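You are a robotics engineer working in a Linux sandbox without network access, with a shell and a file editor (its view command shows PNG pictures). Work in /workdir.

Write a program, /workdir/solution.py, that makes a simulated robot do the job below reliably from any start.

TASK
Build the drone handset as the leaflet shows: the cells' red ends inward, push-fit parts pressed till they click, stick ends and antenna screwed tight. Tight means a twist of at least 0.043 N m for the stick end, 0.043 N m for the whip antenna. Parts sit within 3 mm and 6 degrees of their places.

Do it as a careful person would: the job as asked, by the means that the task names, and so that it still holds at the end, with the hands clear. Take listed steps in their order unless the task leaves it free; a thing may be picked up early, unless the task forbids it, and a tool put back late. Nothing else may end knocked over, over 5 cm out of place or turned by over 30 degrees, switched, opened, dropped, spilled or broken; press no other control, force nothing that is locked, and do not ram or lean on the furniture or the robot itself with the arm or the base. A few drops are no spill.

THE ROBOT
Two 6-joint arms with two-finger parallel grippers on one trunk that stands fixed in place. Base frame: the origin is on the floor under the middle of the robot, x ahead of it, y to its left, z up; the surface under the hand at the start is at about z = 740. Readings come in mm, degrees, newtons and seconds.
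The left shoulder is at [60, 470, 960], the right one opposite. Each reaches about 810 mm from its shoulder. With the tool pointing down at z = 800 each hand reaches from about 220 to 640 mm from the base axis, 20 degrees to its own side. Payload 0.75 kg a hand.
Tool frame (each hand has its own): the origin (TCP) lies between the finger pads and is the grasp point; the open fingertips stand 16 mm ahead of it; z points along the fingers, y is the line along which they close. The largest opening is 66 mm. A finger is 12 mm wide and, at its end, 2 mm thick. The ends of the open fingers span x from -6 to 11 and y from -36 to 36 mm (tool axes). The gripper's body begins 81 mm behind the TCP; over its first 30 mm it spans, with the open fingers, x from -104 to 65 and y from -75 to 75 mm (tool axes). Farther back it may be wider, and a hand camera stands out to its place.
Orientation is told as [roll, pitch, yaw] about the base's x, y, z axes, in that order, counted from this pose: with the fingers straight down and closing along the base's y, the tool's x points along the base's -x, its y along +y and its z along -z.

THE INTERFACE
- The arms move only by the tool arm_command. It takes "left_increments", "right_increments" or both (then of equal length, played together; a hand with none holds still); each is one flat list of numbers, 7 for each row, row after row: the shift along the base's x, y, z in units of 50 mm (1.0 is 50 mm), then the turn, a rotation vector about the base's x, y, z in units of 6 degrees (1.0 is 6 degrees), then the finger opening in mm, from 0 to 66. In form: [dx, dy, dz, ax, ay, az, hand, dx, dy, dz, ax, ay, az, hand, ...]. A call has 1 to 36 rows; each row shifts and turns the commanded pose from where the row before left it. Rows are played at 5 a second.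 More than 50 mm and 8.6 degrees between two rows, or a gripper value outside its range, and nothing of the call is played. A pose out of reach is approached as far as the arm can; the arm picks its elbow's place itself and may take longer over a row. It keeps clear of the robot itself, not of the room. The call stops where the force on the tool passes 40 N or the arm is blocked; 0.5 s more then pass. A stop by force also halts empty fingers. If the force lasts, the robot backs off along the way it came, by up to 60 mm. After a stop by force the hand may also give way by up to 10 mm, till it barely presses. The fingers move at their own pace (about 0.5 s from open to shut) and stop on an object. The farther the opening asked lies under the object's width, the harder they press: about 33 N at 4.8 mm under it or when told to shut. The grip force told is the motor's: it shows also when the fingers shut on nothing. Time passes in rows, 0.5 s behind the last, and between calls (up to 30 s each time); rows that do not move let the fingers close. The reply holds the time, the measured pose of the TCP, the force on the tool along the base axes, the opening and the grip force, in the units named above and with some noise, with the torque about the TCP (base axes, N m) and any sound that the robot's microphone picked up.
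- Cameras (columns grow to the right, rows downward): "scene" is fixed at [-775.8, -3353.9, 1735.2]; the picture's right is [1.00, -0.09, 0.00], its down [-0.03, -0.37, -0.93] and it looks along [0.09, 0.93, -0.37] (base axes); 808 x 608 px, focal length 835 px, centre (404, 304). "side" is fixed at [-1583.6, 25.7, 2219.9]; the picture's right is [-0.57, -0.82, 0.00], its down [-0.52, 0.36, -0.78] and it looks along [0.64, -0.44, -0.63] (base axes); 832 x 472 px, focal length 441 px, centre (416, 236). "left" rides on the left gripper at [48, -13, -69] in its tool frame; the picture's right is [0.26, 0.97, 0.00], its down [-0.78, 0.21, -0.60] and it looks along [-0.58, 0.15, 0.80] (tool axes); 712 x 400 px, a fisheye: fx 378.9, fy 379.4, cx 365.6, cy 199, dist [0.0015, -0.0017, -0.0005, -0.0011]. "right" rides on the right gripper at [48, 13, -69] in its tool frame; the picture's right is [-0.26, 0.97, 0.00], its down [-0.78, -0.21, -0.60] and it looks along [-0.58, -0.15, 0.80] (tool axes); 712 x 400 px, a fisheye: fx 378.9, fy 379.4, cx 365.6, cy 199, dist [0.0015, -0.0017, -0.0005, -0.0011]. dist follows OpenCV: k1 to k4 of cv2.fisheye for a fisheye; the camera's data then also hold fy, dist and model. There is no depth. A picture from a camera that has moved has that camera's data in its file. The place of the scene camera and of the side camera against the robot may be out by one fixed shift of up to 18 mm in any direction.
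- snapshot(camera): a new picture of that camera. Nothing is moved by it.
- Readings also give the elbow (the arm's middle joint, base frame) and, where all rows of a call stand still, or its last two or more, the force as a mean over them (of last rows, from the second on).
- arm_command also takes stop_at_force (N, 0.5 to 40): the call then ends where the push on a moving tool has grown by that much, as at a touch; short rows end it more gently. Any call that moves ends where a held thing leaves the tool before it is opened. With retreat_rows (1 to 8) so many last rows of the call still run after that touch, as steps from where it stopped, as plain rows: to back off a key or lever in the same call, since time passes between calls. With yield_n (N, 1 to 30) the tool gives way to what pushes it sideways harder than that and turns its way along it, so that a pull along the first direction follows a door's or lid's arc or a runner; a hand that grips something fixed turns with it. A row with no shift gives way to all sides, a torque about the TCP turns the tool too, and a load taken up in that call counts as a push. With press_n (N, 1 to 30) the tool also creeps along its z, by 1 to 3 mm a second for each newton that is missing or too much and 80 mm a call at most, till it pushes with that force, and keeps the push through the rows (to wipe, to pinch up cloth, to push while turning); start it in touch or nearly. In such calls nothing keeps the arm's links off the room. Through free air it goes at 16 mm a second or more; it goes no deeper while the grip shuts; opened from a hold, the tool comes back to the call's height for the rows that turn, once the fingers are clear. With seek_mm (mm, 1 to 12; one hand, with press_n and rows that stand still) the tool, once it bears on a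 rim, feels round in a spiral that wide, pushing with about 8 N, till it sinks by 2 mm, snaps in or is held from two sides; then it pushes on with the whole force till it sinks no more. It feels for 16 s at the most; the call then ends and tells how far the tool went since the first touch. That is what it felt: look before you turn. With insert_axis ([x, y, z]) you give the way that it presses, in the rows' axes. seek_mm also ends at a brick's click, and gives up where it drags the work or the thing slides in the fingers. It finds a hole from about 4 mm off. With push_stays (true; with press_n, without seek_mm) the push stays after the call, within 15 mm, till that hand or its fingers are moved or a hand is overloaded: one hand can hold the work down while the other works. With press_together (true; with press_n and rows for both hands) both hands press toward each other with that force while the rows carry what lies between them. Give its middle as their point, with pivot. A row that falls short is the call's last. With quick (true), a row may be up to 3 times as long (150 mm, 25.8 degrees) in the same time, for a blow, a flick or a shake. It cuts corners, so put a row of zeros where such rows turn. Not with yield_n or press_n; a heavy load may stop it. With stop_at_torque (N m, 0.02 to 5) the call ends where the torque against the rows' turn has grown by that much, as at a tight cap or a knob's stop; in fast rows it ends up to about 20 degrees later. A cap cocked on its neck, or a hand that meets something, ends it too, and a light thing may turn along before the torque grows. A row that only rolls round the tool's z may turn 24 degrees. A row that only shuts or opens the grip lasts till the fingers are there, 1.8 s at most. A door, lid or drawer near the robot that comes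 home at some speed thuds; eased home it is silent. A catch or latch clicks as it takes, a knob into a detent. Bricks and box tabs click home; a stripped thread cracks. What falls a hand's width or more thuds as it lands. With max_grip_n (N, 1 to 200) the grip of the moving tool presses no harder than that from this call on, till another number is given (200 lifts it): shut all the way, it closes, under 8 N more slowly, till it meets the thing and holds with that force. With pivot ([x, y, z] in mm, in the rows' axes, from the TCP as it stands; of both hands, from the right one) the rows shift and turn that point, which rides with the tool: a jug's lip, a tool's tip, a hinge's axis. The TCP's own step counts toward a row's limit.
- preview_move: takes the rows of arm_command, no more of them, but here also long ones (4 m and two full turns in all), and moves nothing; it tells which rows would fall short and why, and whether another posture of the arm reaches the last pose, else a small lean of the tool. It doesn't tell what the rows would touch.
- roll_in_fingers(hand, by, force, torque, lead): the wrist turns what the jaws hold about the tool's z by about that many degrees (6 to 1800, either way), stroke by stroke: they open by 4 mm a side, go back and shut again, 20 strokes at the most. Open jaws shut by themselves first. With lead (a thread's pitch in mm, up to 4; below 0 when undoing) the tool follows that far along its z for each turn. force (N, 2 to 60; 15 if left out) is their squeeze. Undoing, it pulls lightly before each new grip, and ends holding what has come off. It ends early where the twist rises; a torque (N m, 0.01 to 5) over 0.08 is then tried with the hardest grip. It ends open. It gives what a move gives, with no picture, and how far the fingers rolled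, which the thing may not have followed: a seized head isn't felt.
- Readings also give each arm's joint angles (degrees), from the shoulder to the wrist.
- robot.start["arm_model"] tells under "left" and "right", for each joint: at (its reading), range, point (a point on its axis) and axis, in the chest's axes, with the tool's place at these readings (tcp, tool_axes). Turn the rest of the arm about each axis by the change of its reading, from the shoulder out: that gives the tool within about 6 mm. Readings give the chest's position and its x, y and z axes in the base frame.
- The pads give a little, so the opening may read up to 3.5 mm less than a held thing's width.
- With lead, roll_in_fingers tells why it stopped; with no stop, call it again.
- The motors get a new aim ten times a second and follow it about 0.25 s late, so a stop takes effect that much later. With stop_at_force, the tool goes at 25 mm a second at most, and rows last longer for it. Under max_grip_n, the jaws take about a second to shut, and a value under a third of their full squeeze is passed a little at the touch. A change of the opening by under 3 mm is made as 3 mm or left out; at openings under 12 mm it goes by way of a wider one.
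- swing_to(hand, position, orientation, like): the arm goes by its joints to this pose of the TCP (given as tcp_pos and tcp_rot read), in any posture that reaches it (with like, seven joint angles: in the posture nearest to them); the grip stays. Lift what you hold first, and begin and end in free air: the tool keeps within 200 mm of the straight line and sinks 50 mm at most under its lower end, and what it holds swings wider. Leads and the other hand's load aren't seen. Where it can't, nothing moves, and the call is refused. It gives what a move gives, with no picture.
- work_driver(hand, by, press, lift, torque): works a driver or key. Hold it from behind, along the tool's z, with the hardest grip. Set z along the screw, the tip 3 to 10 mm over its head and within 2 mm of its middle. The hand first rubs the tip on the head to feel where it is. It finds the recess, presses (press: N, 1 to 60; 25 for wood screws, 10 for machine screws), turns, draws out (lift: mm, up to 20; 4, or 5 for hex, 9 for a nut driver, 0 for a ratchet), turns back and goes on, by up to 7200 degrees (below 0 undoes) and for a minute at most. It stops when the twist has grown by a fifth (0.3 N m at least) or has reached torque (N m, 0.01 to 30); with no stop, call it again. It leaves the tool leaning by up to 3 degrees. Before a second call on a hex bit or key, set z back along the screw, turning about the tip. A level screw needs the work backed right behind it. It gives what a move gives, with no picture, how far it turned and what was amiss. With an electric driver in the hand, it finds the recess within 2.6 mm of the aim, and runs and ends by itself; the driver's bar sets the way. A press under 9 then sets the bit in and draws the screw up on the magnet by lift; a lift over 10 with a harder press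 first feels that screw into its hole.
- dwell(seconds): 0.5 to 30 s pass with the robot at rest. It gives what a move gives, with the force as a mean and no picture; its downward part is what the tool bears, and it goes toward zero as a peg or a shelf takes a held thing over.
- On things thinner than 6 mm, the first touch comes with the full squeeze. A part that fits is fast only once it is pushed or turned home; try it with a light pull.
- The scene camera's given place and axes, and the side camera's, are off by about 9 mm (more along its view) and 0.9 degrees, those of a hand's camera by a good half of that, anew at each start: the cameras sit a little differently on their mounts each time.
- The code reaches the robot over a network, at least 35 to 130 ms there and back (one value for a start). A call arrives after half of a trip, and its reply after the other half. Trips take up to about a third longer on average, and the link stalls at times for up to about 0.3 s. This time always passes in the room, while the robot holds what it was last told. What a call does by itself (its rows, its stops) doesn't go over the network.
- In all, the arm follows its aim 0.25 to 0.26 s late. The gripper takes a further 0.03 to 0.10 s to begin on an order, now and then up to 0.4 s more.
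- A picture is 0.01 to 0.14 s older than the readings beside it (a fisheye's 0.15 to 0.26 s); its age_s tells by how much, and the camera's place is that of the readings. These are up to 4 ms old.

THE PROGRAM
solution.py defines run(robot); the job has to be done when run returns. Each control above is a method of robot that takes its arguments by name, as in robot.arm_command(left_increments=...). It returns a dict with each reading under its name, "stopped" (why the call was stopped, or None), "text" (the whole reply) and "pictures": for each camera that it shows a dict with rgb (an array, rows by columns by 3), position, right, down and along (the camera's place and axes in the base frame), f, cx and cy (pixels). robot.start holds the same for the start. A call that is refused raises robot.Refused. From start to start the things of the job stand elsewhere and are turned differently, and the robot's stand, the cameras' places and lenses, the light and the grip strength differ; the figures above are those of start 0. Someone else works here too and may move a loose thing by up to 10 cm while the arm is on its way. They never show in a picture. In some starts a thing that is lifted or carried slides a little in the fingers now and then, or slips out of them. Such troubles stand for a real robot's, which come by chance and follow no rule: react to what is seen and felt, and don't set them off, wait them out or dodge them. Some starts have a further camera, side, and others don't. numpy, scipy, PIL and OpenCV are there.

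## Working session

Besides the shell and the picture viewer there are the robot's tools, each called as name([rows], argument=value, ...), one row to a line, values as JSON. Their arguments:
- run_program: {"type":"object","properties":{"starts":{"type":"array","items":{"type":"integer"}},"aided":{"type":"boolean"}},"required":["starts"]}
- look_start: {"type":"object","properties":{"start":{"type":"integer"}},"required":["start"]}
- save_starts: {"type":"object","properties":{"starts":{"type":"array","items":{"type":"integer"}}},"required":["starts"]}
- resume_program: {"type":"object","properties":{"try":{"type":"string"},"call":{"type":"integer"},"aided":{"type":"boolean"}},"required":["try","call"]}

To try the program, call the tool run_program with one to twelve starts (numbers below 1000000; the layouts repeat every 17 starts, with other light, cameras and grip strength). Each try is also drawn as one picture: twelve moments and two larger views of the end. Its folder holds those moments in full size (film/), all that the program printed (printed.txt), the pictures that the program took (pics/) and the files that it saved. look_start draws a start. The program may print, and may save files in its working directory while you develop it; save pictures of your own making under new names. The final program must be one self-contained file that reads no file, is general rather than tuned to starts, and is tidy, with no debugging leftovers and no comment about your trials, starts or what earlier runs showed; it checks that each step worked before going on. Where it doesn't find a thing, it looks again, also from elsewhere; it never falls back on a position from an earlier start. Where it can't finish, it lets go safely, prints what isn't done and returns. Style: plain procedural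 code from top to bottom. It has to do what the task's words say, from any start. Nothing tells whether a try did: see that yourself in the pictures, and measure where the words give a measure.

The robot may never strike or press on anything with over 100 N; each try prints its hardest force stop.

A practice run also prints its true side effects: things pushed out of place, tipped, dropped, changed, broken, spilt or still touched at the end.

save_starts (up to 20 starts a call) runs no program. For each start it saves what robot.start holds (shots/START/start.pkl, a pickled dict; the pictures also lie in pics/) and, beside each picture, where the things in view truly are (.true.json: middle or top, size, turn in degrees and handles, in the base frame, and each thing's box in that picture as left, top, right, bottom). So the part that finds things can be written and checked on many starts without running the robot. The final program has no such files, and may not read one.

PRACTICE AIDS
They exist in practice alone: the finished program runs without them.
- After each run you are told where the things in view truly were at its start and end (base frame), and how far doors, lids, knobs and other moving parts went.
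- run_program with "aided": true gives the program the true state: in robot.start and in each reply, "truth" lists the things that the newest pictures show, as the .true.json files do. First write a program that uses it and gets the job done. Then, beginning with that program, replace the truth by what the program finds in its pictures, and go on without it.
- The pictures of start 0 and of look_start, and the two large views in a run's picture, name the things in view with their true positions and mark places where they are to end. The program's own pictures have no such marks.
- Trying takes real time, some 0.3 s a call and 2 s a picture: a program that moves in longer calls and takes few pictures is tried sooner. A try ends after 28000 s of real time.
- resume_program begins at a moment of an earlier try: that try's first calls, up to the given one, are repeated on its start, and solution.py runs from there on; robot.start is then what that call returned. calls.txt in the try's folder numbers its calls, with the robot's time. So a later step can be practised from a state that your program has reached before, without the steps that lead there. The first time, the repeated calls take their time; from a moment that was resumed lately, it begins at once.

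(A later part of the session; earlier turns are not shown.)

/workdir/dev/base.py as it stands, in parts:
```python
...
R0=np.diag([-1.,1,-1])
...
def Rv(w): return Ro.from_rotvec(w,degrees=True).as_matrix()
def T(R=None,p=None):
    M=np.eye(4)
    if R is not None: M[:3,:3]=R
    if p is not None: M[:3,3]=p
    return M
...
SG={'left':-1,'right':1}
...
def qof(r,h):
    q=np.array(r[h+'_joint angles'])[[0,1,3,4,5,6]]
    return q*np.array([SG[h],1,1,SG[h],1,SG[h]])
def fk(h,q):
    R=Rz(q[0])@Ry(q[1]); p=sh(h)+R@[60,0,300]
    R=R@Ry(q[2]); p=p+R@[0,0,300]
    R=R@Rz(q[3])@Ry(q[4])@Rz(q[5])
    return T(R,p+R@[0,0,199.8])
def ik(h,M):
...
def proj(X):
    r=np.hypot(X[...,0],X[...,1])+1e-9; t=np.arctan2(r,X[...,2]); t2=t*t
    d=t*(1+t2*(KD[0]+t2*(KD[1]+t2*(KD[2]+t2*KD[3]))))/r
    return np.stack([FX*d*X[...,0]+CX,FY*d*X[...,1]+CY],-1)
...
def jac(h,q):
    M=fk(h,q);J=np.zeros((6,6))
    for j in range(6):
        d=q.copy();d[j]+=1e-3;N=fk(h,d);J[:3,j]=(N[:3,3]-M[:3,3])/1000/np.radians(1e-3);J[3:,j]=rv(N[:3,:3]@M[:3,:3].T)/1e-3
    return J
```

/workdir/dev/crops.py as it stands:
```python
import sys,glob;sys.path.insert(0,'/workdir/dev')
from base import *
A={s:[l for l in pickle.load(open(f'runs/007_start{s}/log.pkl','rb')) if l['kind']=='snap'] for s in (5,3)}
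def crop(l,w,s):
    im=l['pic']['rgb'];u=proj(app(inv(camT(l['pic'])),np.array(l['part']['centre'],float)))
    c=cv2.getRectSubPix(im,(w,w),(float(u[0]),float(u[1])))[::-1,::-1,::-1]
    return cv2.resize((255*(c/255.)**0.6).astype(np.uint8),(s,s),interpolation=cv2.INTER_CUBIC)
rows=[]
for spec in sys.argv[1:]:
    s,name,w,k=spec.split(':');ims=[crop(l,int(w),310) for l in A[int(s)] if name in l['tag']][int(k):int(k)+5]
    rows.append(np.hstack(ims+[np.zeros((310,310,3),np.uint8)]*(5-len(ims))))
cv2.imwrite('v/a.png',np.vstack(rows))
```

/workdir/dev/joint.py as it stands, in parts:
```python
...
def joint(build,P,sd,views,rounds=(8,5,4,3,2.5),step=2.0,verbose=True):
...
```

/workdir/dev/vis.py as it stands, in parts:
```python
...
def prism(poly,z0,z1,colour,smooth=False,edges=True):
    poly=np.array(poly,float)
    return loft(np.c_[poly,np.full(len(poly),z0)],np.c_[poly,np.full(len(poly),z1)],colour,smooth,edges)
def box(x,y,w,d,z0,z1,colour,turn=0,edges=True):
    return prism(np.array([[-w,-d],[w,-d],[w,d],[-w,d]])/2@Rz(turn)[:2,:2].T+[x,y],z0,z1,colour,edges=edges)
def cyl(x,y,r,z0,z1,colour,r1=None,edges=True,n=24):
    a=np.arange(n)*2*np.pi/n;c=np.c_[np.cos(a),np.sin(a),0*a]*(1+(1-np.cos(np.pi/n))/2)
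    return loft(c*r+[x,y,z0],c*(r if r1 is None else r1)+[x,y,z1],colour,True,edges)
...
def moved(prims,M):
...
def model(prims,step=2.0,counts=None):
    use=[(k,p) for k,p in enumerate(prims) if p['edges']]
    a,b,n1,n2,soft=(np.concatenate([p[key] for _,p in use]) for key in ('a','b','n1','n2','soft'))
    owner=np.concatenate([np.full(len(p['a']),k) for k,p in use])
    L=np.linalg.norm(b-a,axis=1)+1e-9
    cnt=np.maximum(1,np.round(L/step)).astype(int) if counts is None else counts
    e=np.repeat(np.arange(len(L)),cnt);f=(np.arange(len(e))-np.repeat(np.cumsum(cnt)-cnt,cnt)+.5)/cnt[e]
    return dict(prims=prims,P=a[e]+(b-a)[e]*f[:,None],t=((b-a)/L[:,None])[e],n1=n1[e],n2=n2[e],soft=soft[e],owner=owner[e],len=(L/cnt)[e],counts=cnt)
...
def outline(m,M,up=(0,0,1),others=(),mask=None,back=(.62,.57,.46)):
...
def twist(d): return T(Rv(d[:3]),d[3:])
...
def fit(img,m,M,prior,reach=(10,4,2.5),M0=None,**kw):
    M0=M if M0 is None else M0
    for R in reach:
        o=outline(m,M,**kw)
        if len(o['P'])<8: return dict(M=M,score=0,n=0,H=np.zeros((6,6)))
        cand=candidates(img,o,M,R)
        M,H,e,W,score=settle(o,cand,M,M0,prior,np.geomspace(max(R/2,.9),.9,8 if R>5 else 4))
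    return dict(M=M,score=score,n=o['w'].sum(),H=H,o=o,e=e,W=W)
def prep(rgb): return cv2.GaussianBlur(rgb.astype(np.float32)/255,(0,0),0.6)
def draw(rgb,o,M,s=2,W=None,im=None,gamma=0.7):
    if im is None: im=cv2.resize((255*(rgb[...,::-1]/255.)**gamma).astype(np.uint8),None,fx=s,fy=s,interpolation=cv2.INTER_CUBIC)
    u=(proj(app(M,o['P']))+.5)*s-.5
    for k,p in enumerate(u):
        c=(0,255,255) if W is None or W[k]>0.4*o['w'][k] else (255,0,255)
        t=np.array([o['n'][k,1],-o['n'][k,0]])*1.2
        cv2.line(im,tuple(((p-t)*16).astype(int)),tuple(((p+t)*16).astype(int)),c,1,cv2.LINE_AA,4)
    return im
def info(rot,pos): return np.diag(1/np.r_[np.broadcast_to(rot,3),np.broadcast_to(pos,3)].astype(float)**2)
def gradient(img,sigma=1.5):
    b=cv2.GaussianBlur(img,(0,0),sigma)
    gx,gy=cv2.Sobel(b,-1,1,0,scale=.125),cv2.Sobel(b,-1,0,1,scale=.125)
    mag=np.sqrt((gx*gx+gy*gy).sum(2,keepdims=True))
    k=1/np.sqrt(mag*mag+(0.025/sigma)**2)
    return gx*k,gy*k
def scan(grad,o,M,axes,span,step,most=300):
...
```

```bash
cd /workdir; cat > dev/stiff.py <<'E'
import sys;sys.path.insert(0,'/workdir/dev')
from base import *
from scipy.optimize import least_squares
for s in (3,5,0,8):
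  log,W=pickle.load(open(f'dev/kin{s}.pkl','rb'));st=pickle.load(open(f'shots/{s}/start.pkl','rb'))
  for h in SG:
    L=[l for l in log if l['kind']=='move' and l['h']==h]
    R=R0.copy();p=np.array(st[h+'_tcp_pos']);C=[]
    for l in L:
        for r in l['rows']: R=Rv(r[3:6]*6)@R;p=p+r[:3]*50
        C.append(T(R,p))
    keep=[k for k,l in enumerate(L) if 'cmd' in l];L=[L[k] for k in keep];C=[C[k] for k in keep]
    q=np.array([qof(l['r'],h) for l in L]);J=np.array([jac(h,x) for x in q])
    tau=np.array([j.T@np.r_[l['r'].get(h+'_mean force',l['r'][h+'_ft_force']),l['r'][h+'_moment']] for j,l in zip(J,L)])
    d=np.diff(q,axis=0,prepend=q[:1]);sg=np.sign(d);big=np.abs(d)>.3
    Z=np.array([fk(h,x)[:3,2] for x in q]);g3=np.einsum('ni,nij->nj',np.cross(Z,[0,0,-1.]),J[:,3:])
    s1,s2=np.sin(np.radians(q[:,1]+11.3)),np.sin(np.radians(q[:,1]+q[:,2]))
    def parts(x):
        e=np.array([ik(h,T(c[:3,:3],c[:3,3]+x[:3])) for c in C])-q
        return e-np.c_[0*s1,x[3]*s1+x[4]*s2+x[5]*g3[:,1],x[6]*s2+x[7]*g3[:,2],x[8]*g3[:,3],x[9]*g3[:,4],0*s1]
    r=least_squares(lambda x:(parts(x)-sg*x[10:16])[big],np.zeros(16),loss='soft_l1',f_scale=.05)
    res=parts(r.x)
    print(s,h[0],'p0',r.x[:3],'sag',r.x[3:10],'db',r.x[10:],'\n    sd',np.array([np.median(np.abs((res-sg*r.x[10:16])[big[:,j],j]))*1.5 for j in range(6)]),'K',-(tau*res).sum(0)/(res*res).sum(0), 'tau sd',np.array([np.std(tau[:,j]-res[:,j]*(tau[:,j]@res[:,j])/(res[:,j]@res[:,j])) for j in range(6)]))
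E
python3 dev/stiff.py
```

```text
3 l p0 [ 1.83 -0.02  9.33] sag [-1.36 -0.16 -0.01 -0.63 -0.04 -0.66 -0.22] db [0.23 0.76 0.49 0.1  0.11 0.33] 
    sd [0.2  0.16 0.24 0.17 0.19 0.42] K [ 0.98 -0.27  5.09  0.36 -1.22  0.15] tau sd [0.52 1.12 1.62 0.19 2.15 0.06]
3 r p0 [ 0.68 -1.87 10.12] sag [-0.99 -1.07  0.13  0.07 -0.9  -0.45 -0.38] db [0.21 0.78 0.38 0.16 0.05 0.3 ] 
    sd [0.23 0.18 0.3  0.1  0.18 0.33] K [ 0.46 -0.3   5.11  0.14 -0.51  0.16] tau sd [0.41 1.02 1.98 0.21 2.37 0.07]
5 l p0 [ 0.2  -0.1  10.07] sag [-1.49 -0.36 -0.44 -0.33  0.24 -0.41 -0.29] db [0.3  0.69 0.3  0.12 0.08 0.3 ] 
    sd [0.14 0.18 0.26 0.14 0.23 0.26] K [ 1.05 -0.21  3.41  0.26 -2.16  0.2 ] tau sd [0.56 0.84 2.01 0.17 1.89 0.06]
5 r p0 [ 1.17 -0.1   8.44] sag [-3.06  0.83  0.03  0.07  0.14 -0.68 -1.09] db [0.23 0.9  0.51 0.2  0.12 0.39] 
    sd [0.2  0.13 0.31 0.14 0.21 0.29] K [ 0.37 -0.27  4.35  0.06 -1.33  0.14] tau sd [0.56 1.17 2.02 0.21 2.49 0.06]
0 l p0 [ 2.05 -0.86  8.76] sag [-1.11 -0.21 -0.28 -0.76 -0.06 -0.61 -0.47] db [0.23 0.73 0.43 0.1  0.11 0.23] 
    sd [0.15 0.14 0.19 0.17 0.18 0.23] K [ 1.06  0.05  4.17  0.32 -2.17  0.21] tau sd [0.56 0.97 1.72 0.17 1.96 0.06]
0 r p0 [ 1.23 -0.92 11.63] sag [-1.12 -0.58 -0.77 -0.59  0.51 -0.49 -0.18] db [0.1  0.69 0.33 0.08 0.01 0.32] 
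    sd [0.23 0.2  0.25 0.12 0.19 0.19] K [ 0.39 -0.52  3.25  0.18  0.01  0.2 ] tau sd [0.43 1.47 2.67 0.13 2.63 0.05]
8 l p0 [ 1.06 -0.21  9.68] sag [-1.16 -0.43 -0.39 -0.66  0.09 -0.38 -0.41] db [0.26 0.7  0.51 0.09 0.07 0.3 ] 
    sd [0.13 0.18 0.18 0.24 0.24 0.24] K [ 0.36 -0.08  4.14 -0.29 -2.31  0.17] tau sd [0.46 1.03 1.61 0.21 1.94 0.06]
8 r p0 [ 2.52 -0.95  5.92] sag [-0.45 -0.84 -0.51 -0.65  2.39  0.04 -3.42] db [0.19 0.77 0.19 0.14 0.02 0.27] 
    sd [0.36 0.22 0.45 0.15 0.41 0.19] K [0.28 0.04 2.6  0.1  0.24 0.2 ] tau sd [0.36 1.32 2.49 0.14 2.39 0.05]
```

```bash
cd /workdir; python3 dev/crops.py 3:board:250:0 5:board:250:0 5:display:150:0 5:radio:120:0 3:fan:100:0; cp v/a.png v/b.png; python3 dev/crops.py 5:speaker:110:0 5:switch:170:0 5:switch:170:5 5:'stick end':90:0 3:'stick end':90:0
```

```text
(no output)
```

View /workdir/v/b.png

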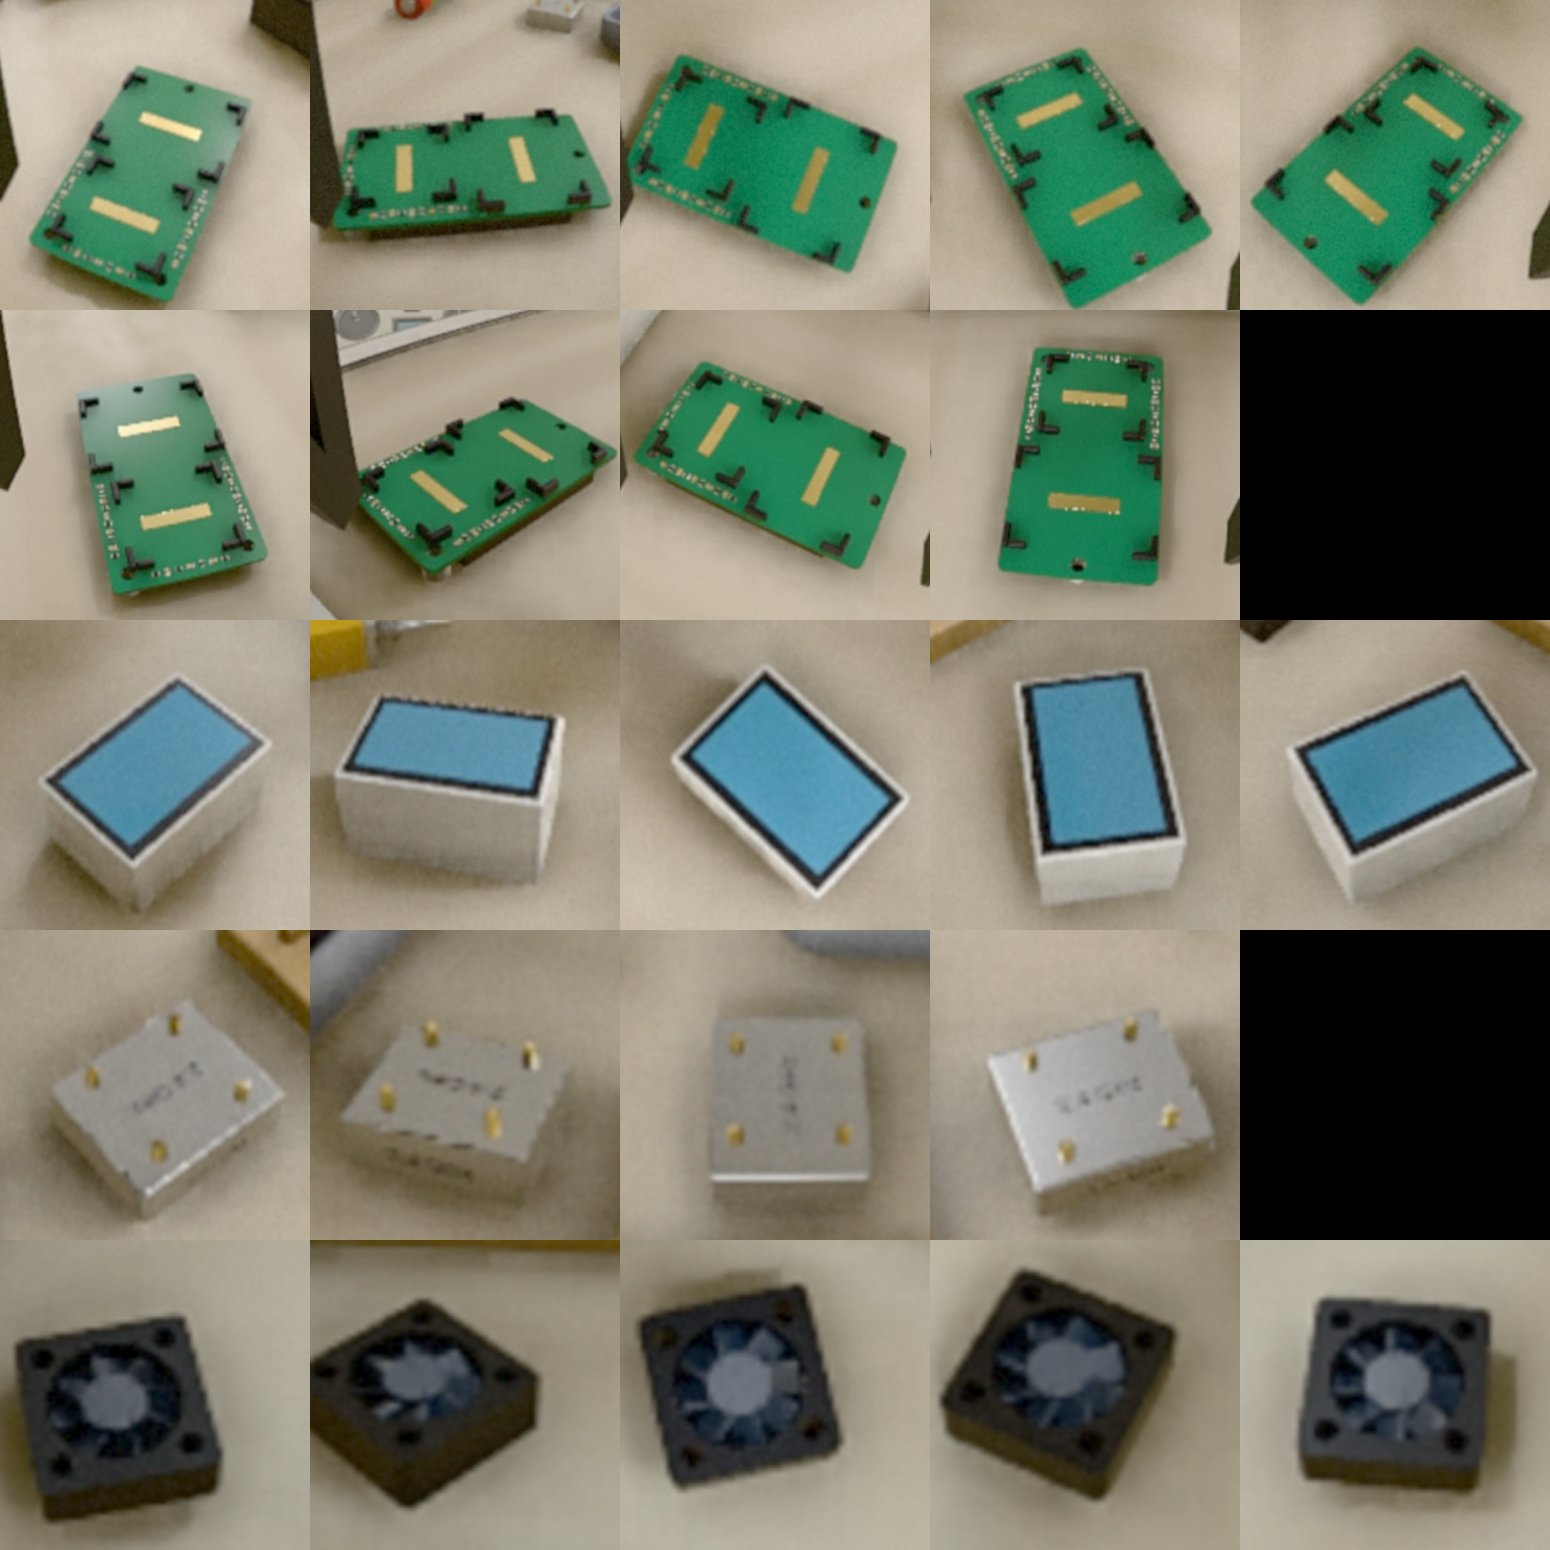

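View /workdir/v/a.png

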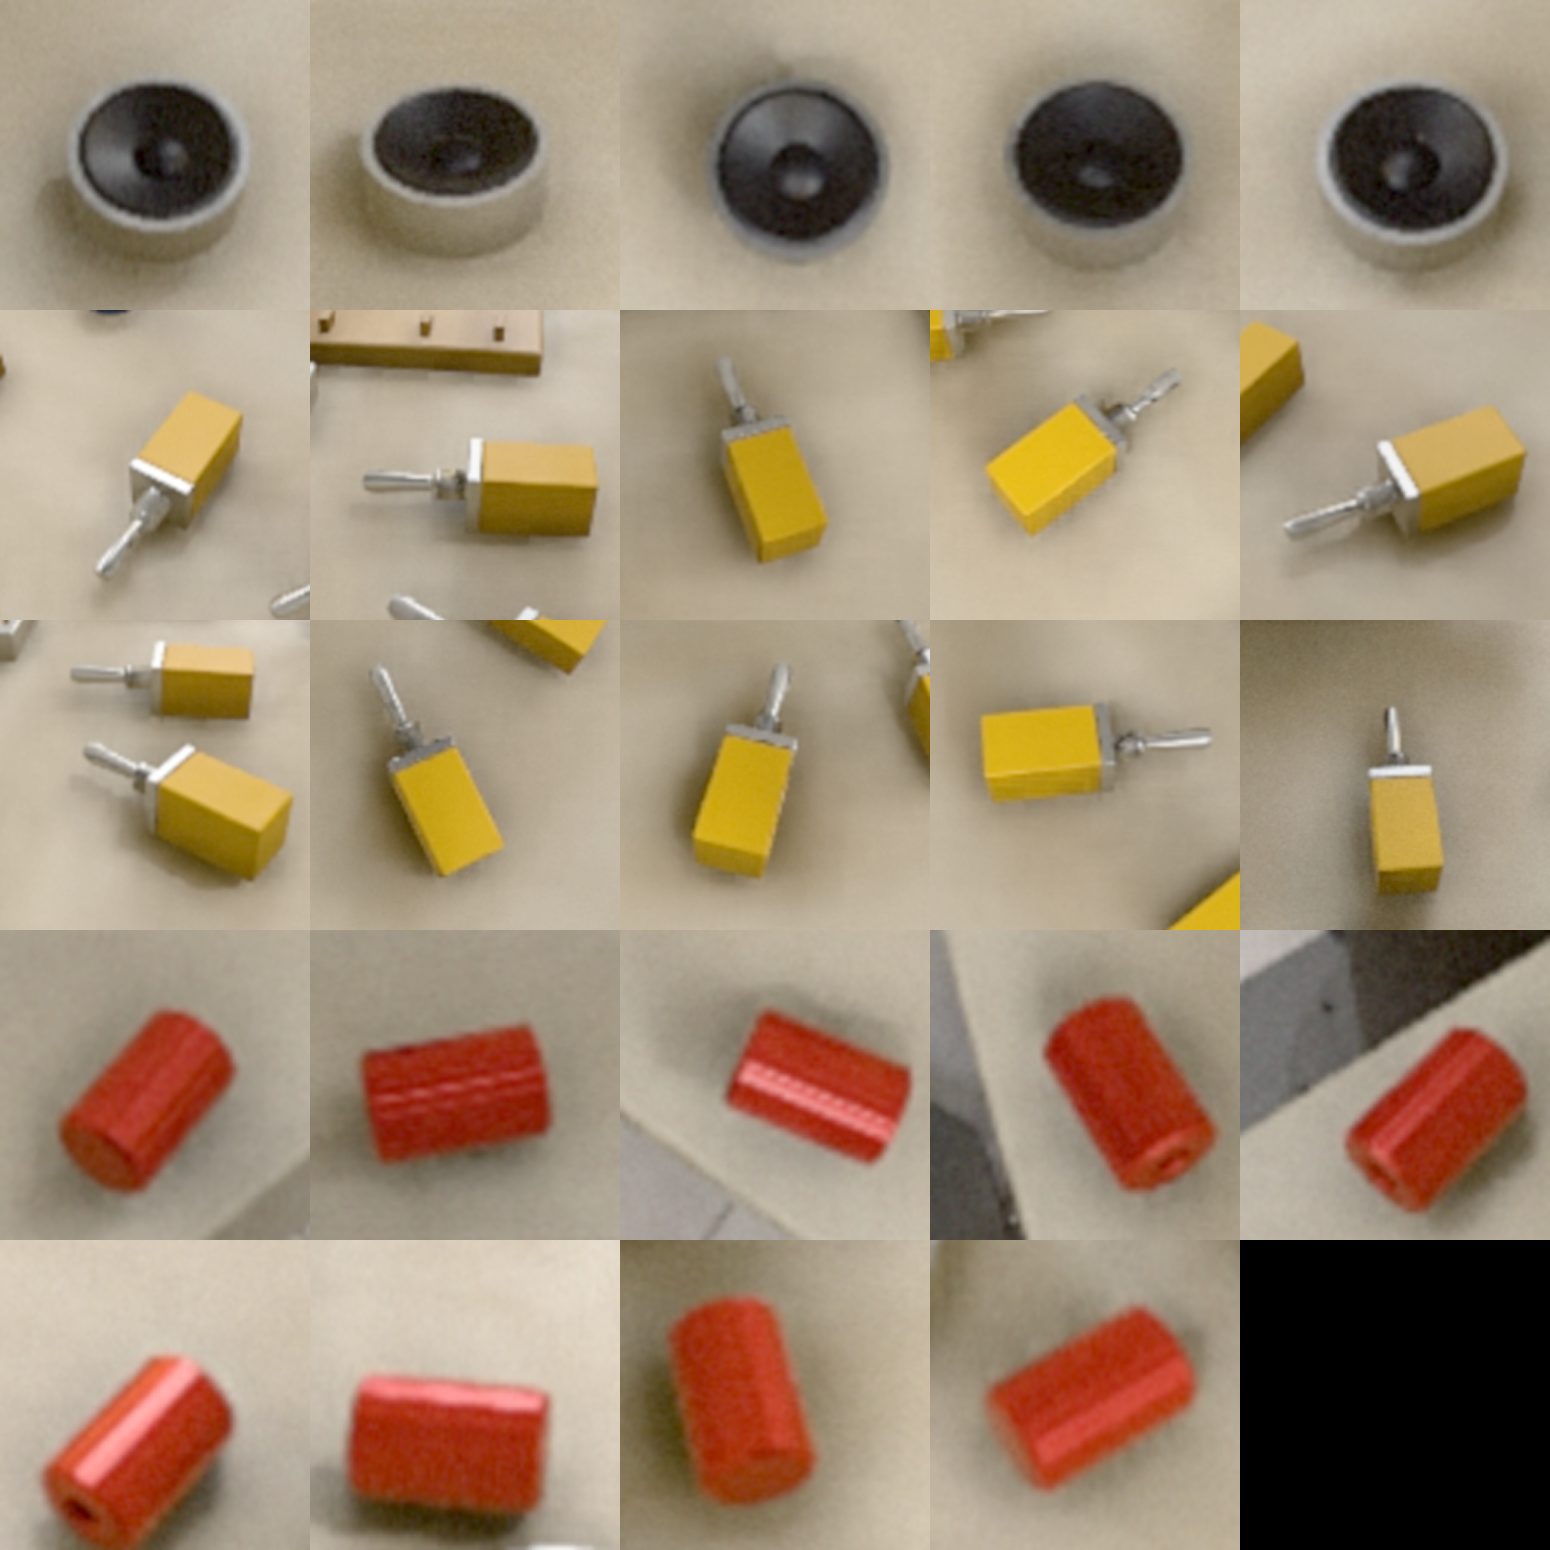

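```bash
cd /workdir; cat > dev/parts0.py <<'E'
import sys;sys.path.insert(0,'/workdir/dev')
from joint import *
from fitmodel import tray
cal=pickle.load(open('dev/cal0.pkl','rb'))
BLACK=(.12,.11,.10);GREEN=(.05,.42,.22);GOLD=(.75,.62,.25);RED=(.65,.08,.06);STEEL=(.55,.54,.5);WHITE=(.85,.84,.8);BLUE=(.08,.28,.58);YEL=(.8,.58,.03);SKY=(.2,.5,.65)
def rounded(w,d,r,n=3):
    return [np.array([a*(w/2-r),b*(d/2-r)])+r*Rz(90*k+90*i/n)[:2,0] for k,(a,b) in enumerate(((1,1),(-1,1),(-1,-1),(1,-1))) for i in range(n+1)]
def brackets(x,y,w,d,t,l,z0,z1,c):
    o=[]
    for a in(-1,1):
        for b in(-1,1): o+=[box(x+a*(w+t/2),y+b*(d+t-l/2),t,l,z0,z1,c),box(x+a*(w+t-l/2),y+b*(d+t/2),l,t,z0,z1,c)]
    return o
def O(P): return type('o',(),P)
def board(P):
    g=O(P)
    return [prism(rounded(g.w,g.d,g.r),g.z0,g.z1,GREEN),box(0,g.uy,g.uw,g.ud,0,g.z0,BLACK),box(0,g.ry,g.gw,g.gd,g.z1,g.z1+.2,GOLD),box(0,g.dy,g.gw,g.gd,g.z1,g.z1+.2,GOLD),cyl(0,g.hy,g.hr,g.z1,g.z1+.05,BLACK,n=10)]+brackets(0,g.ry,g.rw,g.rd,g.t,g.l,g.z1,g.z2,BLACK)+brackets(0,g.dy,g.dw,g.dd,g.t,g.l,g.z1,g.z2,BLACK)
def display(P):
    g=O(P);return [box(0,0,g.w,g.d,0,g.h,WHITE),box(0,0,g.w1,g.d1,g.h,g.h+.1,BLACK),box(0,0,g.w2,g.d2,g.h,g.h+.2,SKY)]
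def radio(P):
    g=O(P);return [box(0,0,g.w,g.d,0,g.h,(.5,.48,.44))]+[cyl(a*g.px,b*g.py,g.pr,g.h,g.ph,GOLD,n=8) for a in(-1,1) for b in(-1,1)]
def fan(P):
    g=O(P);return [box(0,0,g.w,g.w,0,g.h,(.16,.16,.16)),cyl(0,0,g.hr,g.h,g.h+.1,(.3,.32,.35))]
def speaker(P):
    g=O(P);return [cyl(0,0,g.r,0,g.h,(.5,.49,.45),n=32),cyl(0,0,g.r1,g.h,g.h+.1,BLACK,n=32)]
def cell(P):
    g=O(P);return moved([cyl(0,0,g.r,-g.l,g.m,(.15,.6,.28),n=32),cyl(0,0,g.r,g.m,g.l2,RED,n=32)],T(Ry(90),[0,0,9]))
def switch(P):
    g=O(P);return [box(0,0,g.w,g.w,0,g.h,YEL),box(0,0,g.w1,g.w1,g.h,g.h1,STEEL),cyl(0,0,g.r2,g.h1,g.h2,(.4,.4,.38),n=12),cyl(0,0,g.r3,g.h2,g.h3,(.45,.45,.43),r1=g.r4,n=12)]
def gimbal(P):
    g=O(P);return [box(0,0,g.w,g.w,0,g.h,BLACK),cyl(0,0,g.r,g.h,g.h1,(.35,.35,.35),n=40),cyl(0,0,g.r1,g.h1,g.h1+.1,BLACK,n=40),cyl(0,0,g.r1-2,g.h1,g.h2,BLACK,r1=6,edges=False),cyl(0,0,g.r3,g.h2,g.h3,STEEL,n=12),cyl(0,0,g.r4,g.h3,g.h4,STEEL,n=12)]
def knob(P):
    g=O(P);return [cyl(0,0,g.r,0,g.h,BLUE,r1=g.r1)]
def end(P):
    g=O(P);return [cyl(0,0,g.r,0,g.h,RED,r1=g.r1)]
def antenna(P):
    g=O(P);return [cyl(0,0,g.r,0,g.h,GOLD),cyl(0,0,g.r1,g.h,g.h1,BLACK,r1=g.r2),cyl(0,0,g.r2,g.h1,g.h2,BLACK,r1=g.r3)]
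def front(P):
    g=O(P);H=(.25,.22,.15);o=[prism(rounded(g.w,g.d,g.r,4),0,g.h,WHITE),box(0,g.ly,g.lw,g.ld,g.h,g.lh,BLACK),box(0,g.wy,g.ww,g.wd,g.h,g.h+.05,H),cyl(0,g.ay,g.ar,g.h,g.h+.05,H)]
    for s in(-1,1): o+=[cyl(s*g.gx,g.gy,g.gr,g.h,g.h+.05,H,n=40),cyl(s*g.s1,g.sy,g.sr,g.h,g.h+.05,H,n=16),cyl(s*g.s2,g.sy,g.sr,g.h,g.h+.05,H,n=16),cyl(s*g.kx,g.ky,g.kr,g.h,g.h+.05,H,n=16)]
    return o
D={'board':(board,dict(w=44,d=76,r=2.5,z0=6,z1=7.6,z2=11.5,uy=0,uw=36,ud=56,ry=18,dy=-14,gw=20,gd=5,hy=-33,hr=1.8,rw=14.5,rd=12.5,dw=19.5,dd=13.5,t=1.8,l=6)),
'display':(display,dict(w=38,d=26,h=20.5,w1=35.5,d1=23.5,w2=32,d2=20)),'radio':(radio,dict(w=28,d=24,h=10,px=8.3,py=8.3,pr=1.1,ph=14)),'fan':(fan,dict(w=23,h=8,hr=3.8)),
'speaker':(speaker,dict(r=13,h=11,r1=11.3)),'round cell':(cell,dict(r=9,l=32.5,m=20,l2=32)),'switch':(switch,dict(w=13.5,h=22,w1=14,h1=24.5,r2=3,h2=31,r3=1.4,r4=2,h3=48)),
'gimbal':(gimbal,dict(w=46,h=24,r=21,h1=29,r1=18.5,h2=34,r3=3.5,h3=38,r4=2.6,h4=47)),'knob':(knob,dict(r=8.5,h=15,r1=8.5)),'stick end':(end,dict(r=6.4,h=20,r1=6.4)),
'antenna':(antenna,dict(r=6.4,h=11,r1=5,h1=69,r2=4,h2=72,r3=2.5)),
'front':(front,dict(w=184,d=140,r=7,h=17,ly=26,lw=12,ld=20,lh=31,wy=-9,ww=40,wd=28,ay=57,ar=5,gx=55,gy=3,gr=22,s1=74,s2=49,sy=52,sr=4.2,kx=24,ky=54,kr=3.8))}
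def camera(s,l):
    h=l['h'];q=qof(l['r'],h);dq,sg,m=cal[s][0][h];w=fk(h,q)[:3,3]-sh(h)
    d=dq.copy();d[1]+=sg[0]*np.hypot(*w[:2])/500;d[2]+=sg[1]*np.sin(np.radians(q[1]+q[2]))
    return fk(h,q+d)@m
A={s:[l for l in pickle.load(open(f'runs/007_start{s}/log.pkl','rb')) if l['kind']=='snap'] for s in (5,3)}
MASK={}
for s in A:
    for h in SG:
        st=np.array([l['pic']['rgb'].max(2) for l in A[s] if l['h']==h and 'part' in l]);MASK[s,h]=cv2.erode((np.percentile(st,80,axis=0)>70).astype(np.uint8),np.ones((7,7)))
def go(name):
    f,P=D[name];P=dict(P);m=model(f(P),1.0 if name!='front' else 2);sd={k:1.5 for k in P};inst={};views=[]
    for s in A:
        for l in A[s]:
            if name in l['tag'] and 'part' in l: inst.setdefault((s,tuple(l['part']['centre'])),[]).append(l)
    for i,((s,c),L) in enumerate(inst.items()):
        t=L[0]['part'];lying=t.get('tilt',0)>45 or name=='antenna'
        B=T(Ry(90),[-t.get('size',[0,0,72])[2]/2,0,t.get('size',[13])[0]/2]) if lying else T()
        imgs=[prep(l['pic']['rgb']) for l in L];G=[gradient(x,2) for x in imgs];best=[]
        yaws=[t['yaw']+90*k for k in range(4)] if 'yaw' in t else np.arange(0,360,8)
        for y in yaws:
            W=T(Rz(y),[c[0],c[1],740]);sc=0;Ws=[]
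            for l,g in zip(L,G):
                C=inv(camera(s,l));o=outline(m,C@W@B,up=B[2,:3],mask=MASK[s,l['h']])
                if len(o['P'])<8: Ws.append(None);continue
                r=scan(g,o,C@W@B,B[:2,:3],12 if 'yaw' in t else 50,1 if 'yaw' in t else 2)[0];sc+=r[0];Ws.append(r[1])
            best.append((sc/len(L),y,Ws))
        sc,y,Ws=max(best,key=lambda b:b[0])
        Ws=[None if M is None else fit(x,m,M,info(3,4),reach=(8,4),up=B[2,:3],mask=MASK[s,l['h']]) for M,x,l in zip(Ws,imgs,L)]
        good=[k for k,w in enumerate(Ws) if w and w['score']>.25]
        print(name,s,c,'scan',round(sc,2),y,[round(float(w['score']),2) for w in Ws if w])
        if sc<.12 or not good: continue
        X=[camera(s,L[k])@Ws[k]['M']@inv(B) for k in good];W=T(Rz(np.degrees(np.angle(sum(x[0,0]+1j*x[1,0] for x in X))) if name not in('knob','speaker') else 0),np.median([x[:3,3] for x in X],axis=0))
        for j in range(6): P[f'_w{i}_{j}']=0;sd[f'_w{i}_{j}']=[.3,.3,3,3,3,2][j] if name!='antenna' else 10
        for k in good:
            for j in range(6): P[f'_v{i}{k}_{j}']=0;sd[f'_v{i}{k}_{j}']=[.15,.15,.15,.7,.7,.5][j]
            views.append(dict(rgb=L[k]['pic']['rgb'],img=imgs[k],i=i,k=k,C=inv(camera(s,L[k])),W=W,W0=W,B=B,kw=dict(up=B[2,:3],mask=MASK[s,L[k]['h']])))
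    def build(P,v):
        i,k=v['i'],v['k']
        return 0,lambda:f(P),v['C']@v['W0']@twist(np.array([P[f'_w{i}_{j}'] for j in range(6)]))@twist(np.array([P[f'_v{i}{k}_{j}'] for j in range(6)]))@v['B']
    P=joint(build,P,{k:v for k,v in sd.items() if k[0]=='_'},views,rounds=(7,5),step=1.5,verbose=False)
    P=joint(build,P,sd,views,rounds=(6,4,3,2.5,2.5),step=1.5)
    print('z',[round(float((inv(v['C'])@v['M']@inv(v['B']))[2,3]),1) for v in views])
    ims=[]
    for v in views[::max(1,len(views)//4)][:5]:
        u=proj(app(v['M'],v['o']['P']));c=(u.min(0)+u.max(0))/2;w=int(np.ptp(u,axis=0).max()+16)
        im=draw(v['rgb'],v['o'],v['M'],s=4,W=v['W']);ims.append(cv2.resize(cv2.getRectSubPix(im,(w*4,w*4),tuple(map(float,c*4)))[::-1,::-1],(310,310),interpolation=cv2.INTER_AREA))
    return np.hstack(ims+[np.zeros((310,310,3),np.uint8)]*(5-len(ims)))
if __name__=='__main__': cv2.imwrite('v/'+sys.argv[1]+'.png',np.vstack([go(n) for n in sys.argv[2:]]))
E
(python3 dev/parts0.py a board display radio fan > v/a.txt 2>&1 &  python3 dev/parts0.py b speaker 'round cell' switch 'stick end' knob > v/b.txt 2>&1; wait); cat v/a.txt v/b.txt
```

```text
board 5 (590.0, 298.0, 746.0) scan 0.47 -3.0 [0.41, 0.33, 0.38, 0.46]
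board 3 (524.0, 270.0, 746.0) scan 0.5 -48.0 [0.41, 0.33, 0.43, 0.4, 0.42]
w=43.8(0.15) d=75.7(0.25) r=2.12(0.29) z0=7.6(0.34) z1=7.95(0.33) z2=11.2(0.33) uy=1.04(0.32) uw=41(0.44) ud=56(0.60) ry=18.7(0.08) dy=-16(0.08) gw=20.2(0.15) gd=4.36(0.07) hy=-34(0.17) hr=1.73(0.09) rw=14.6(0.07) rd=12.6(0.06) dw=19.5(0.08) dd=13.5(0.07) t=1.48(0.05) l=6.4(0.06)
rms [0.55, 0.5, 0.4, 0.42, 0.51, 0.48, 0.42, 0.4, 0.37]
frac [0.61, 0.62, 0.69, 0.71, 0.6, 0.64, 0.67, 0.69, 0.68]
z [741.8, 741.0, 741.9, 741.1, 741.8, 742.1, 741.6, 742.1, 742.0]
display 5 (489.0, -300.0, 750.0) scan 0.53 66.0 [0.7, 0.65, 0.86, 0.78, 0.69]
display 3 (269.0, -131.0, 750.0) scan 0.55 102.0 [0.72, 0.65, 0.79, 0.75, 0.75]
w=38.1(0.15) d=26.2(0.11) h=21.9(0.26) w1=35.5(0.14) d1=23.6(0.10) w2=32.2(0.14) d2=19.3(0.10)
rms [0.31, 0.39, 0.22, 0.3, 0.28, 0.27, 0.31, 0.2, 0.29, 0.29]
frac [0.67, 0.63, 0.7, 0.71, 0.67, 0.66, 0.66, 0.79, 0.71, 0.67]
z [739.2, 739.1, 739.5, 739.1, 739.5, 740.2, 739.5, 739.7, 739.8, 739.9]
radio 5 (393.0, -2.0, 747.0) scan 0.33 272.0 [0.4, 0.33, 0.35, 0.44]
radio 3 (561.0, 141.0, 747.0) scan 0.36 190.0 [0.29, 0.27]
w=28.1(0.22) d=24.7(0.19) h=9.8(0.28) px=8.01(0.13) py=8.14(0.14) pr=0.923(0.10) ph=13.4(0.39)
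rms [0.62, 0.73, 0.75, 0.66, 0.79, 0.66]
frac [0.4, 0.4, 0.42, 0.49, 0.3, 0.35]
z [739.3, 739.6, 739.5, 739.6, 739.5, 739.7]
fan 5 (426.0, -275.0, 744.0) scan 0.7 -91.0 [0.75, 0.69, 0.72, 0.58, 0.64]
fan 3 (434.0, -203.0, 744.0) scan 0.71 46.0 [0.72, 0.59, 0.71, 0.59, 0.75]
w=22.9(0.11) h=8.06(0.22) hr=4.1(0.07)
rms [0.36, 0.37, 0.28, 0.45, 0.41, 0.36, 0.47, 0.26, 0.38, 0.4]
frac [0.71, 0.66, 0.66, 0.55, 0.58, 0.72, 0.56, 0.66, 0.55, 0.73]
z [738.7, 738.9, 738.8, 738.9, 738.7, 740.4, 740.3, 740.4, 740.4, 740.7]
speaker 5 (407.0, -189.0, 745.0) scan 0.76 174.0 [0.56, 0.58, 0.58, 0.53, 0.52]
speaker 3 (349.0, 49.0, 745.0) scan 0.65 179.0 [0.5, 0.55, 0.57, 0.44, 0.52]
r=11.4(0.06) h=14(0.31) r1=11.4(0.05)
rms [0.33, 0.32, 0.72, 0.37, 0.41, 0.42, 0.47, 0.37, 0.31, 0.36]
frac [0.69, 0.64, 0.64, 0.73, 0.73, 0.62, 0.61, 0.71, 0.67, 0.66]
z [737.1, 736.9, 737.1, 737.3, 737.5, 736.9, 736.7, 737.7, 737.2, 737.5]
round cell 5 (599.0, 76.0, 749.0) scan 0.72 87.0 [0.69]
round cell 3 (633.0, 156.0, 749.0) scan 0.59 107.0 [0.55]
round cell 3 (380.0, -222.0, 749.0) scan 0.63 117.0 [0.63, 0.61, 0.58, 0.61, 0.46]
r=8.66(0.06) l=32.5(0.81) m=20.4(0.79) l2=32.1(0.79)
rms [0.48, 0.44, 0.44, 0.31, 0.36, 0.39, 0.48]
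frac [0.68, 0.64, 0.71, 0.69, 0.7, 0.63, 0.65]
z [738.8, 736.7, 738.7, 739.4, 739.2, 738.5, 738.8]
switch 5 (336.0, 26.0, 747.0) scan 0.5 2.0 [0.49, 0.59, 0.49, 0.55]
switch 5 (327.0, 71.0, 747.0) scan 0.41 331.0 [0.47, 0.57, 0.43, 0.46, 0.48]
switch 5 (556.0, -288.0, 747.0) scan 0.39 277.0 [0.45, 0.42, 0.37, 0.34]
switch 3 (564.0, 86.0, 747.0) scan 0.55 224.0 [0.6]
switch 3 (680.0, -276.0, 747.0) scan 0.46 93.0 [0.44]
w=13.6(0.07) h=22.6(0.10) w1=13.9(0.18) h1=25.3(0.12) r2=3.13(0.12) h2=32.3(0.17) r3=0.992(0.15) r4=1.63(0.14) h3=46.8(0.22)
rms [0.45, 0.5, 0.43, 0.56, 0.55, 0.53, 0.68, 0.6, 0.68, 0.63, 0.35, 0.6, 0.7, 0.41, 0.45]
frac [0.55, 0.64, 0.52, 0.57, 0.55, 0.56, 0.51, 0.51, 0.5, 0.46, 0.56, 0.42, 0.42, 0.59, 0.58]
z [739.5, 738.9, 739.7, 739.7, 740.0, 739.2, 739.8, 740.0, 739.7, 739.4, 739.5, 739.5, 738.9, 741.1, 743.3]
stick end 5 (261.0, -212.0, 746.0) scan 0.74 -77.0 [0.75, 0.82, 0.88, 0.73, 0.5]
stick end 3 (360.0, 16.0, 746.0) scan 0.56 353.0 [0.58, 0.57, 0.44, 0.53]
r=6.41(0.12) h=19.8(0.16) r1=6.29(0.13)
rms [0.52, 0.37, 0.41, 0.53, 0.7, 0.63, 0.49, 0.57, 0.6]
frac [0.72, 0.75, 0.76, 0.7, 0.48, 0.58, 0.47, 0.49, 0.6]
z [738.8, 739.1, 739.0, 738.8, 739.0, 738.2, 737.5, 737.8, 738.2]
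knob 5 (281.0, -27.0, 747.0) scan 0.82 107.0 [0.77, 0.75, 0.72, 0.79, 0.81]
knob 5 (316.0, -197.0, 747.0) scan 0.81 -172.0 [0.77, 0.77, 0.69, 0.79, 0.76]
knob 3 (455.0, -312.0, 747.0) scan 0.75 46.0 [0.77, 0.76, 0.71, 0.72, 0.78]
knob 3 (346.0, -300.0, 747.0) scan 0.79 147.0 [0.78, 0.78, 0.67, 0.8, 0.79]
r=8.45(0.09) h=14.3(0.27) r1=8.55(0.04)
rms [0.61, 0.37, 0.6, 0.37, 0.36, 0.55, 0.42, 0.6, 0.32, 0.46, 0.53, 0.42, 0.46, 0.46, 0.33, 0.72, 0.34, 0.57, 0.27, 0.37]
frac [0.66, 0.73, 0.7, 0.74, 0.75, 0.7, 0.75, 0.66, 0.74, 0.72, 0.71, 0.73, 0.7, 0.7, 0.73, 0.65, 0.76, 0.67, 0.75, 0.74]
z [739.0, 739.1, 739.3, 739.4, 739.2, 738.6, 738.9, 738.8, 738.7, 738.7, 740.5, 740.7, 740.7, 740.9, 740.6, 739.9, 740.0, 740.0, 740.2, 740.1]
```

View /workdir/v/a.png

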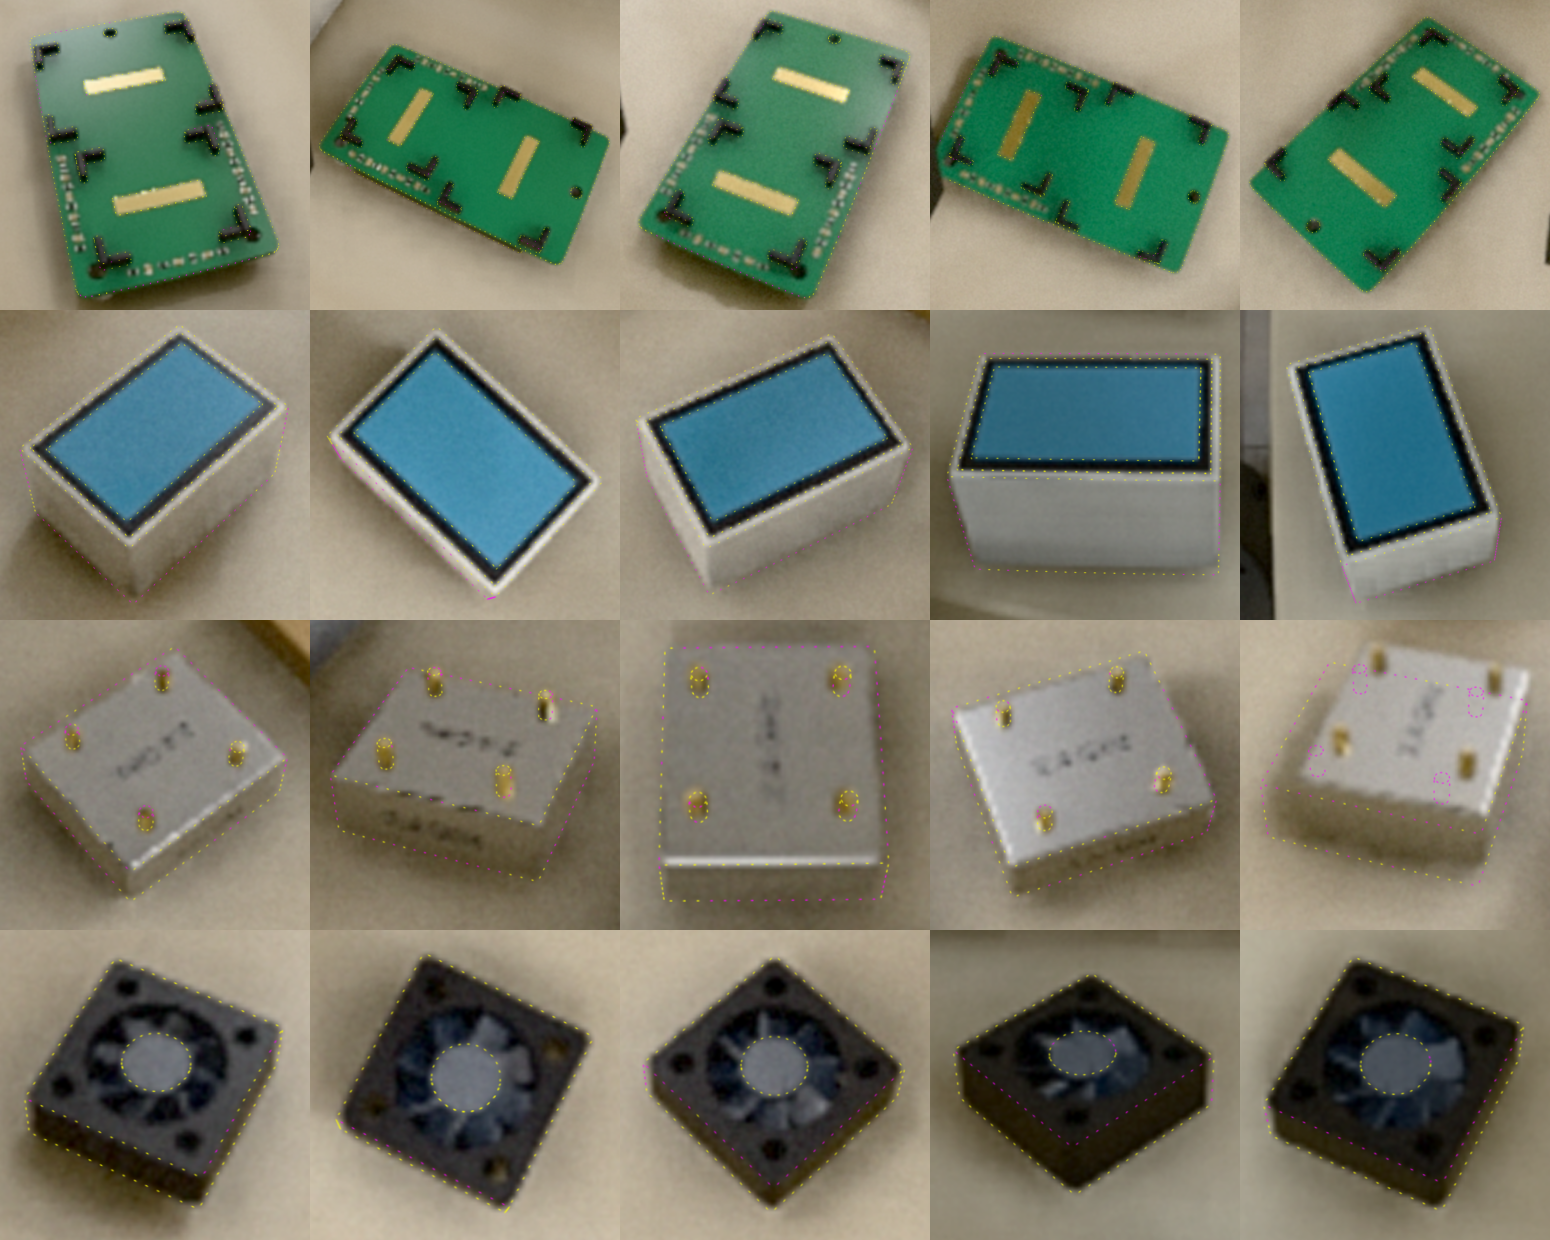

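```bash
cd /workdir; (python3 dev/parts0.py a gimbal antenna front > v/a.txt 2>&1 ); cat v/a.txt; python3 -c "
import cv2,numpy as np;a=cv2.imread('v/a.png');b=cv2.imread('v/b.png');cv2.imwrite('v/a.png',np.vstack([a,b[310:930]]))"
```

```text
gimbal 5 (398.0, 409.0, 763.0) scan 0.15 -9.0 [0.58, 0.02, 0.01, 0.01, 0.01]
gimbal 5 (327.0, 201.0, 763.0) scan 0.71 90.0 [0.49, 0.55, 0.71, 0.61, 0.5]
gimbal 3 (425.0, 231.0, 763.0) scan 0.7 198.0 [0.49, 0.55, 0.72, 0.62, 0.54]
gimbal 3 (329.0, 276.0, 763.0) scan 0.71 189.0 [0.5, 0.53, 0.76, 0.65, 0.53]
w=45.7(0.11) h=24.9(0.22) r=20.6(0.05) h1=30.8(0.19) r1=18.6(0.05) h2=37.7(0.33) r3=3.6(0.08) h3=37.9(0.26) r4=1.74(0.09) h4=46.7(0.36)
rms [0.44, 0.62, 0.58, 0.47, 0.4, 0.44, 0.61, 0.54, 0.44, 0.43, 0.45, 0.65, 0.58, 0.46, 0.39, 0.45]
frac [0.61, 0.55, 0.6, 0.69, 0.67, 0.58, 0.55, 0.6, 0.69, 0.67, 0.57, 0.54, 0.58, 0.75, 0.67, 0.57]
z [738.5, 736.8, 737.4, 736.4, 737.0, 736.6, 737.6, 738.5, 737.5, 737.8, 737.8, 737.6, 737.9, 737.6, 737.8, 737.7]
antenna 5 (493, -224, 786) scan 0.53 96 [0.33, 0.3, 0.31, 0.18, 0.35]
r=6.35(0.40) h=10.1(0.75) r1=3.18(0.24) h1=69(1.46) r2=3.02(0.24) h2=71.9(1.10) r3=2.63(0.81)
rms [0.53, 0.72, 0.53, 0.63]
frac [0.48, 0.17, 0.53, 0.5]
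z [736.6, 736.6, 736.7, 736.7]
front 5 (605, 435, 765) scan 0.74 0 [0.61, 0.58, 0.61, 0.52]
front 3 (521, 451, 765) scan 0.81 80 [0.61, 0.63, 0.7, 0.63, 0.62]
w=184(0.35) d=140(0.27) r=8.37(0.39) h=21.3(0.41) ly=23.9(0.14) lw=14.5(0.20) ld=24.1(0.24) lh=33.1(0.45) wy=-9.98(0.09) ww=40.1(0.19) wd=28.2(0.16) ay=56.8(0.19) ar=4.83(0.11) gx=54.8(0.11) gy=2.96(0.08) gr=20.9(0.06) s1=73.8(0.19) s2=48.9(0.15) sy=51.8(0.14) sr=4.24(0.06) kx=23.9(0.13) ky=53.8(0.16) kr=3.64(0.09)
rms [0.37, 0.38, 0.35, 0.43, 0.29, 0.35, 0.29, 0.34, 0.32]
frac [0.71, 0.66, 0.75, 0.66, 0.7, 0.7, 0.78, 0.75, 0.76]
z [739.1, 738.9, 739.0, 738.3, 738.6, 739.4, 739.3, 739.2, 738.4]
```

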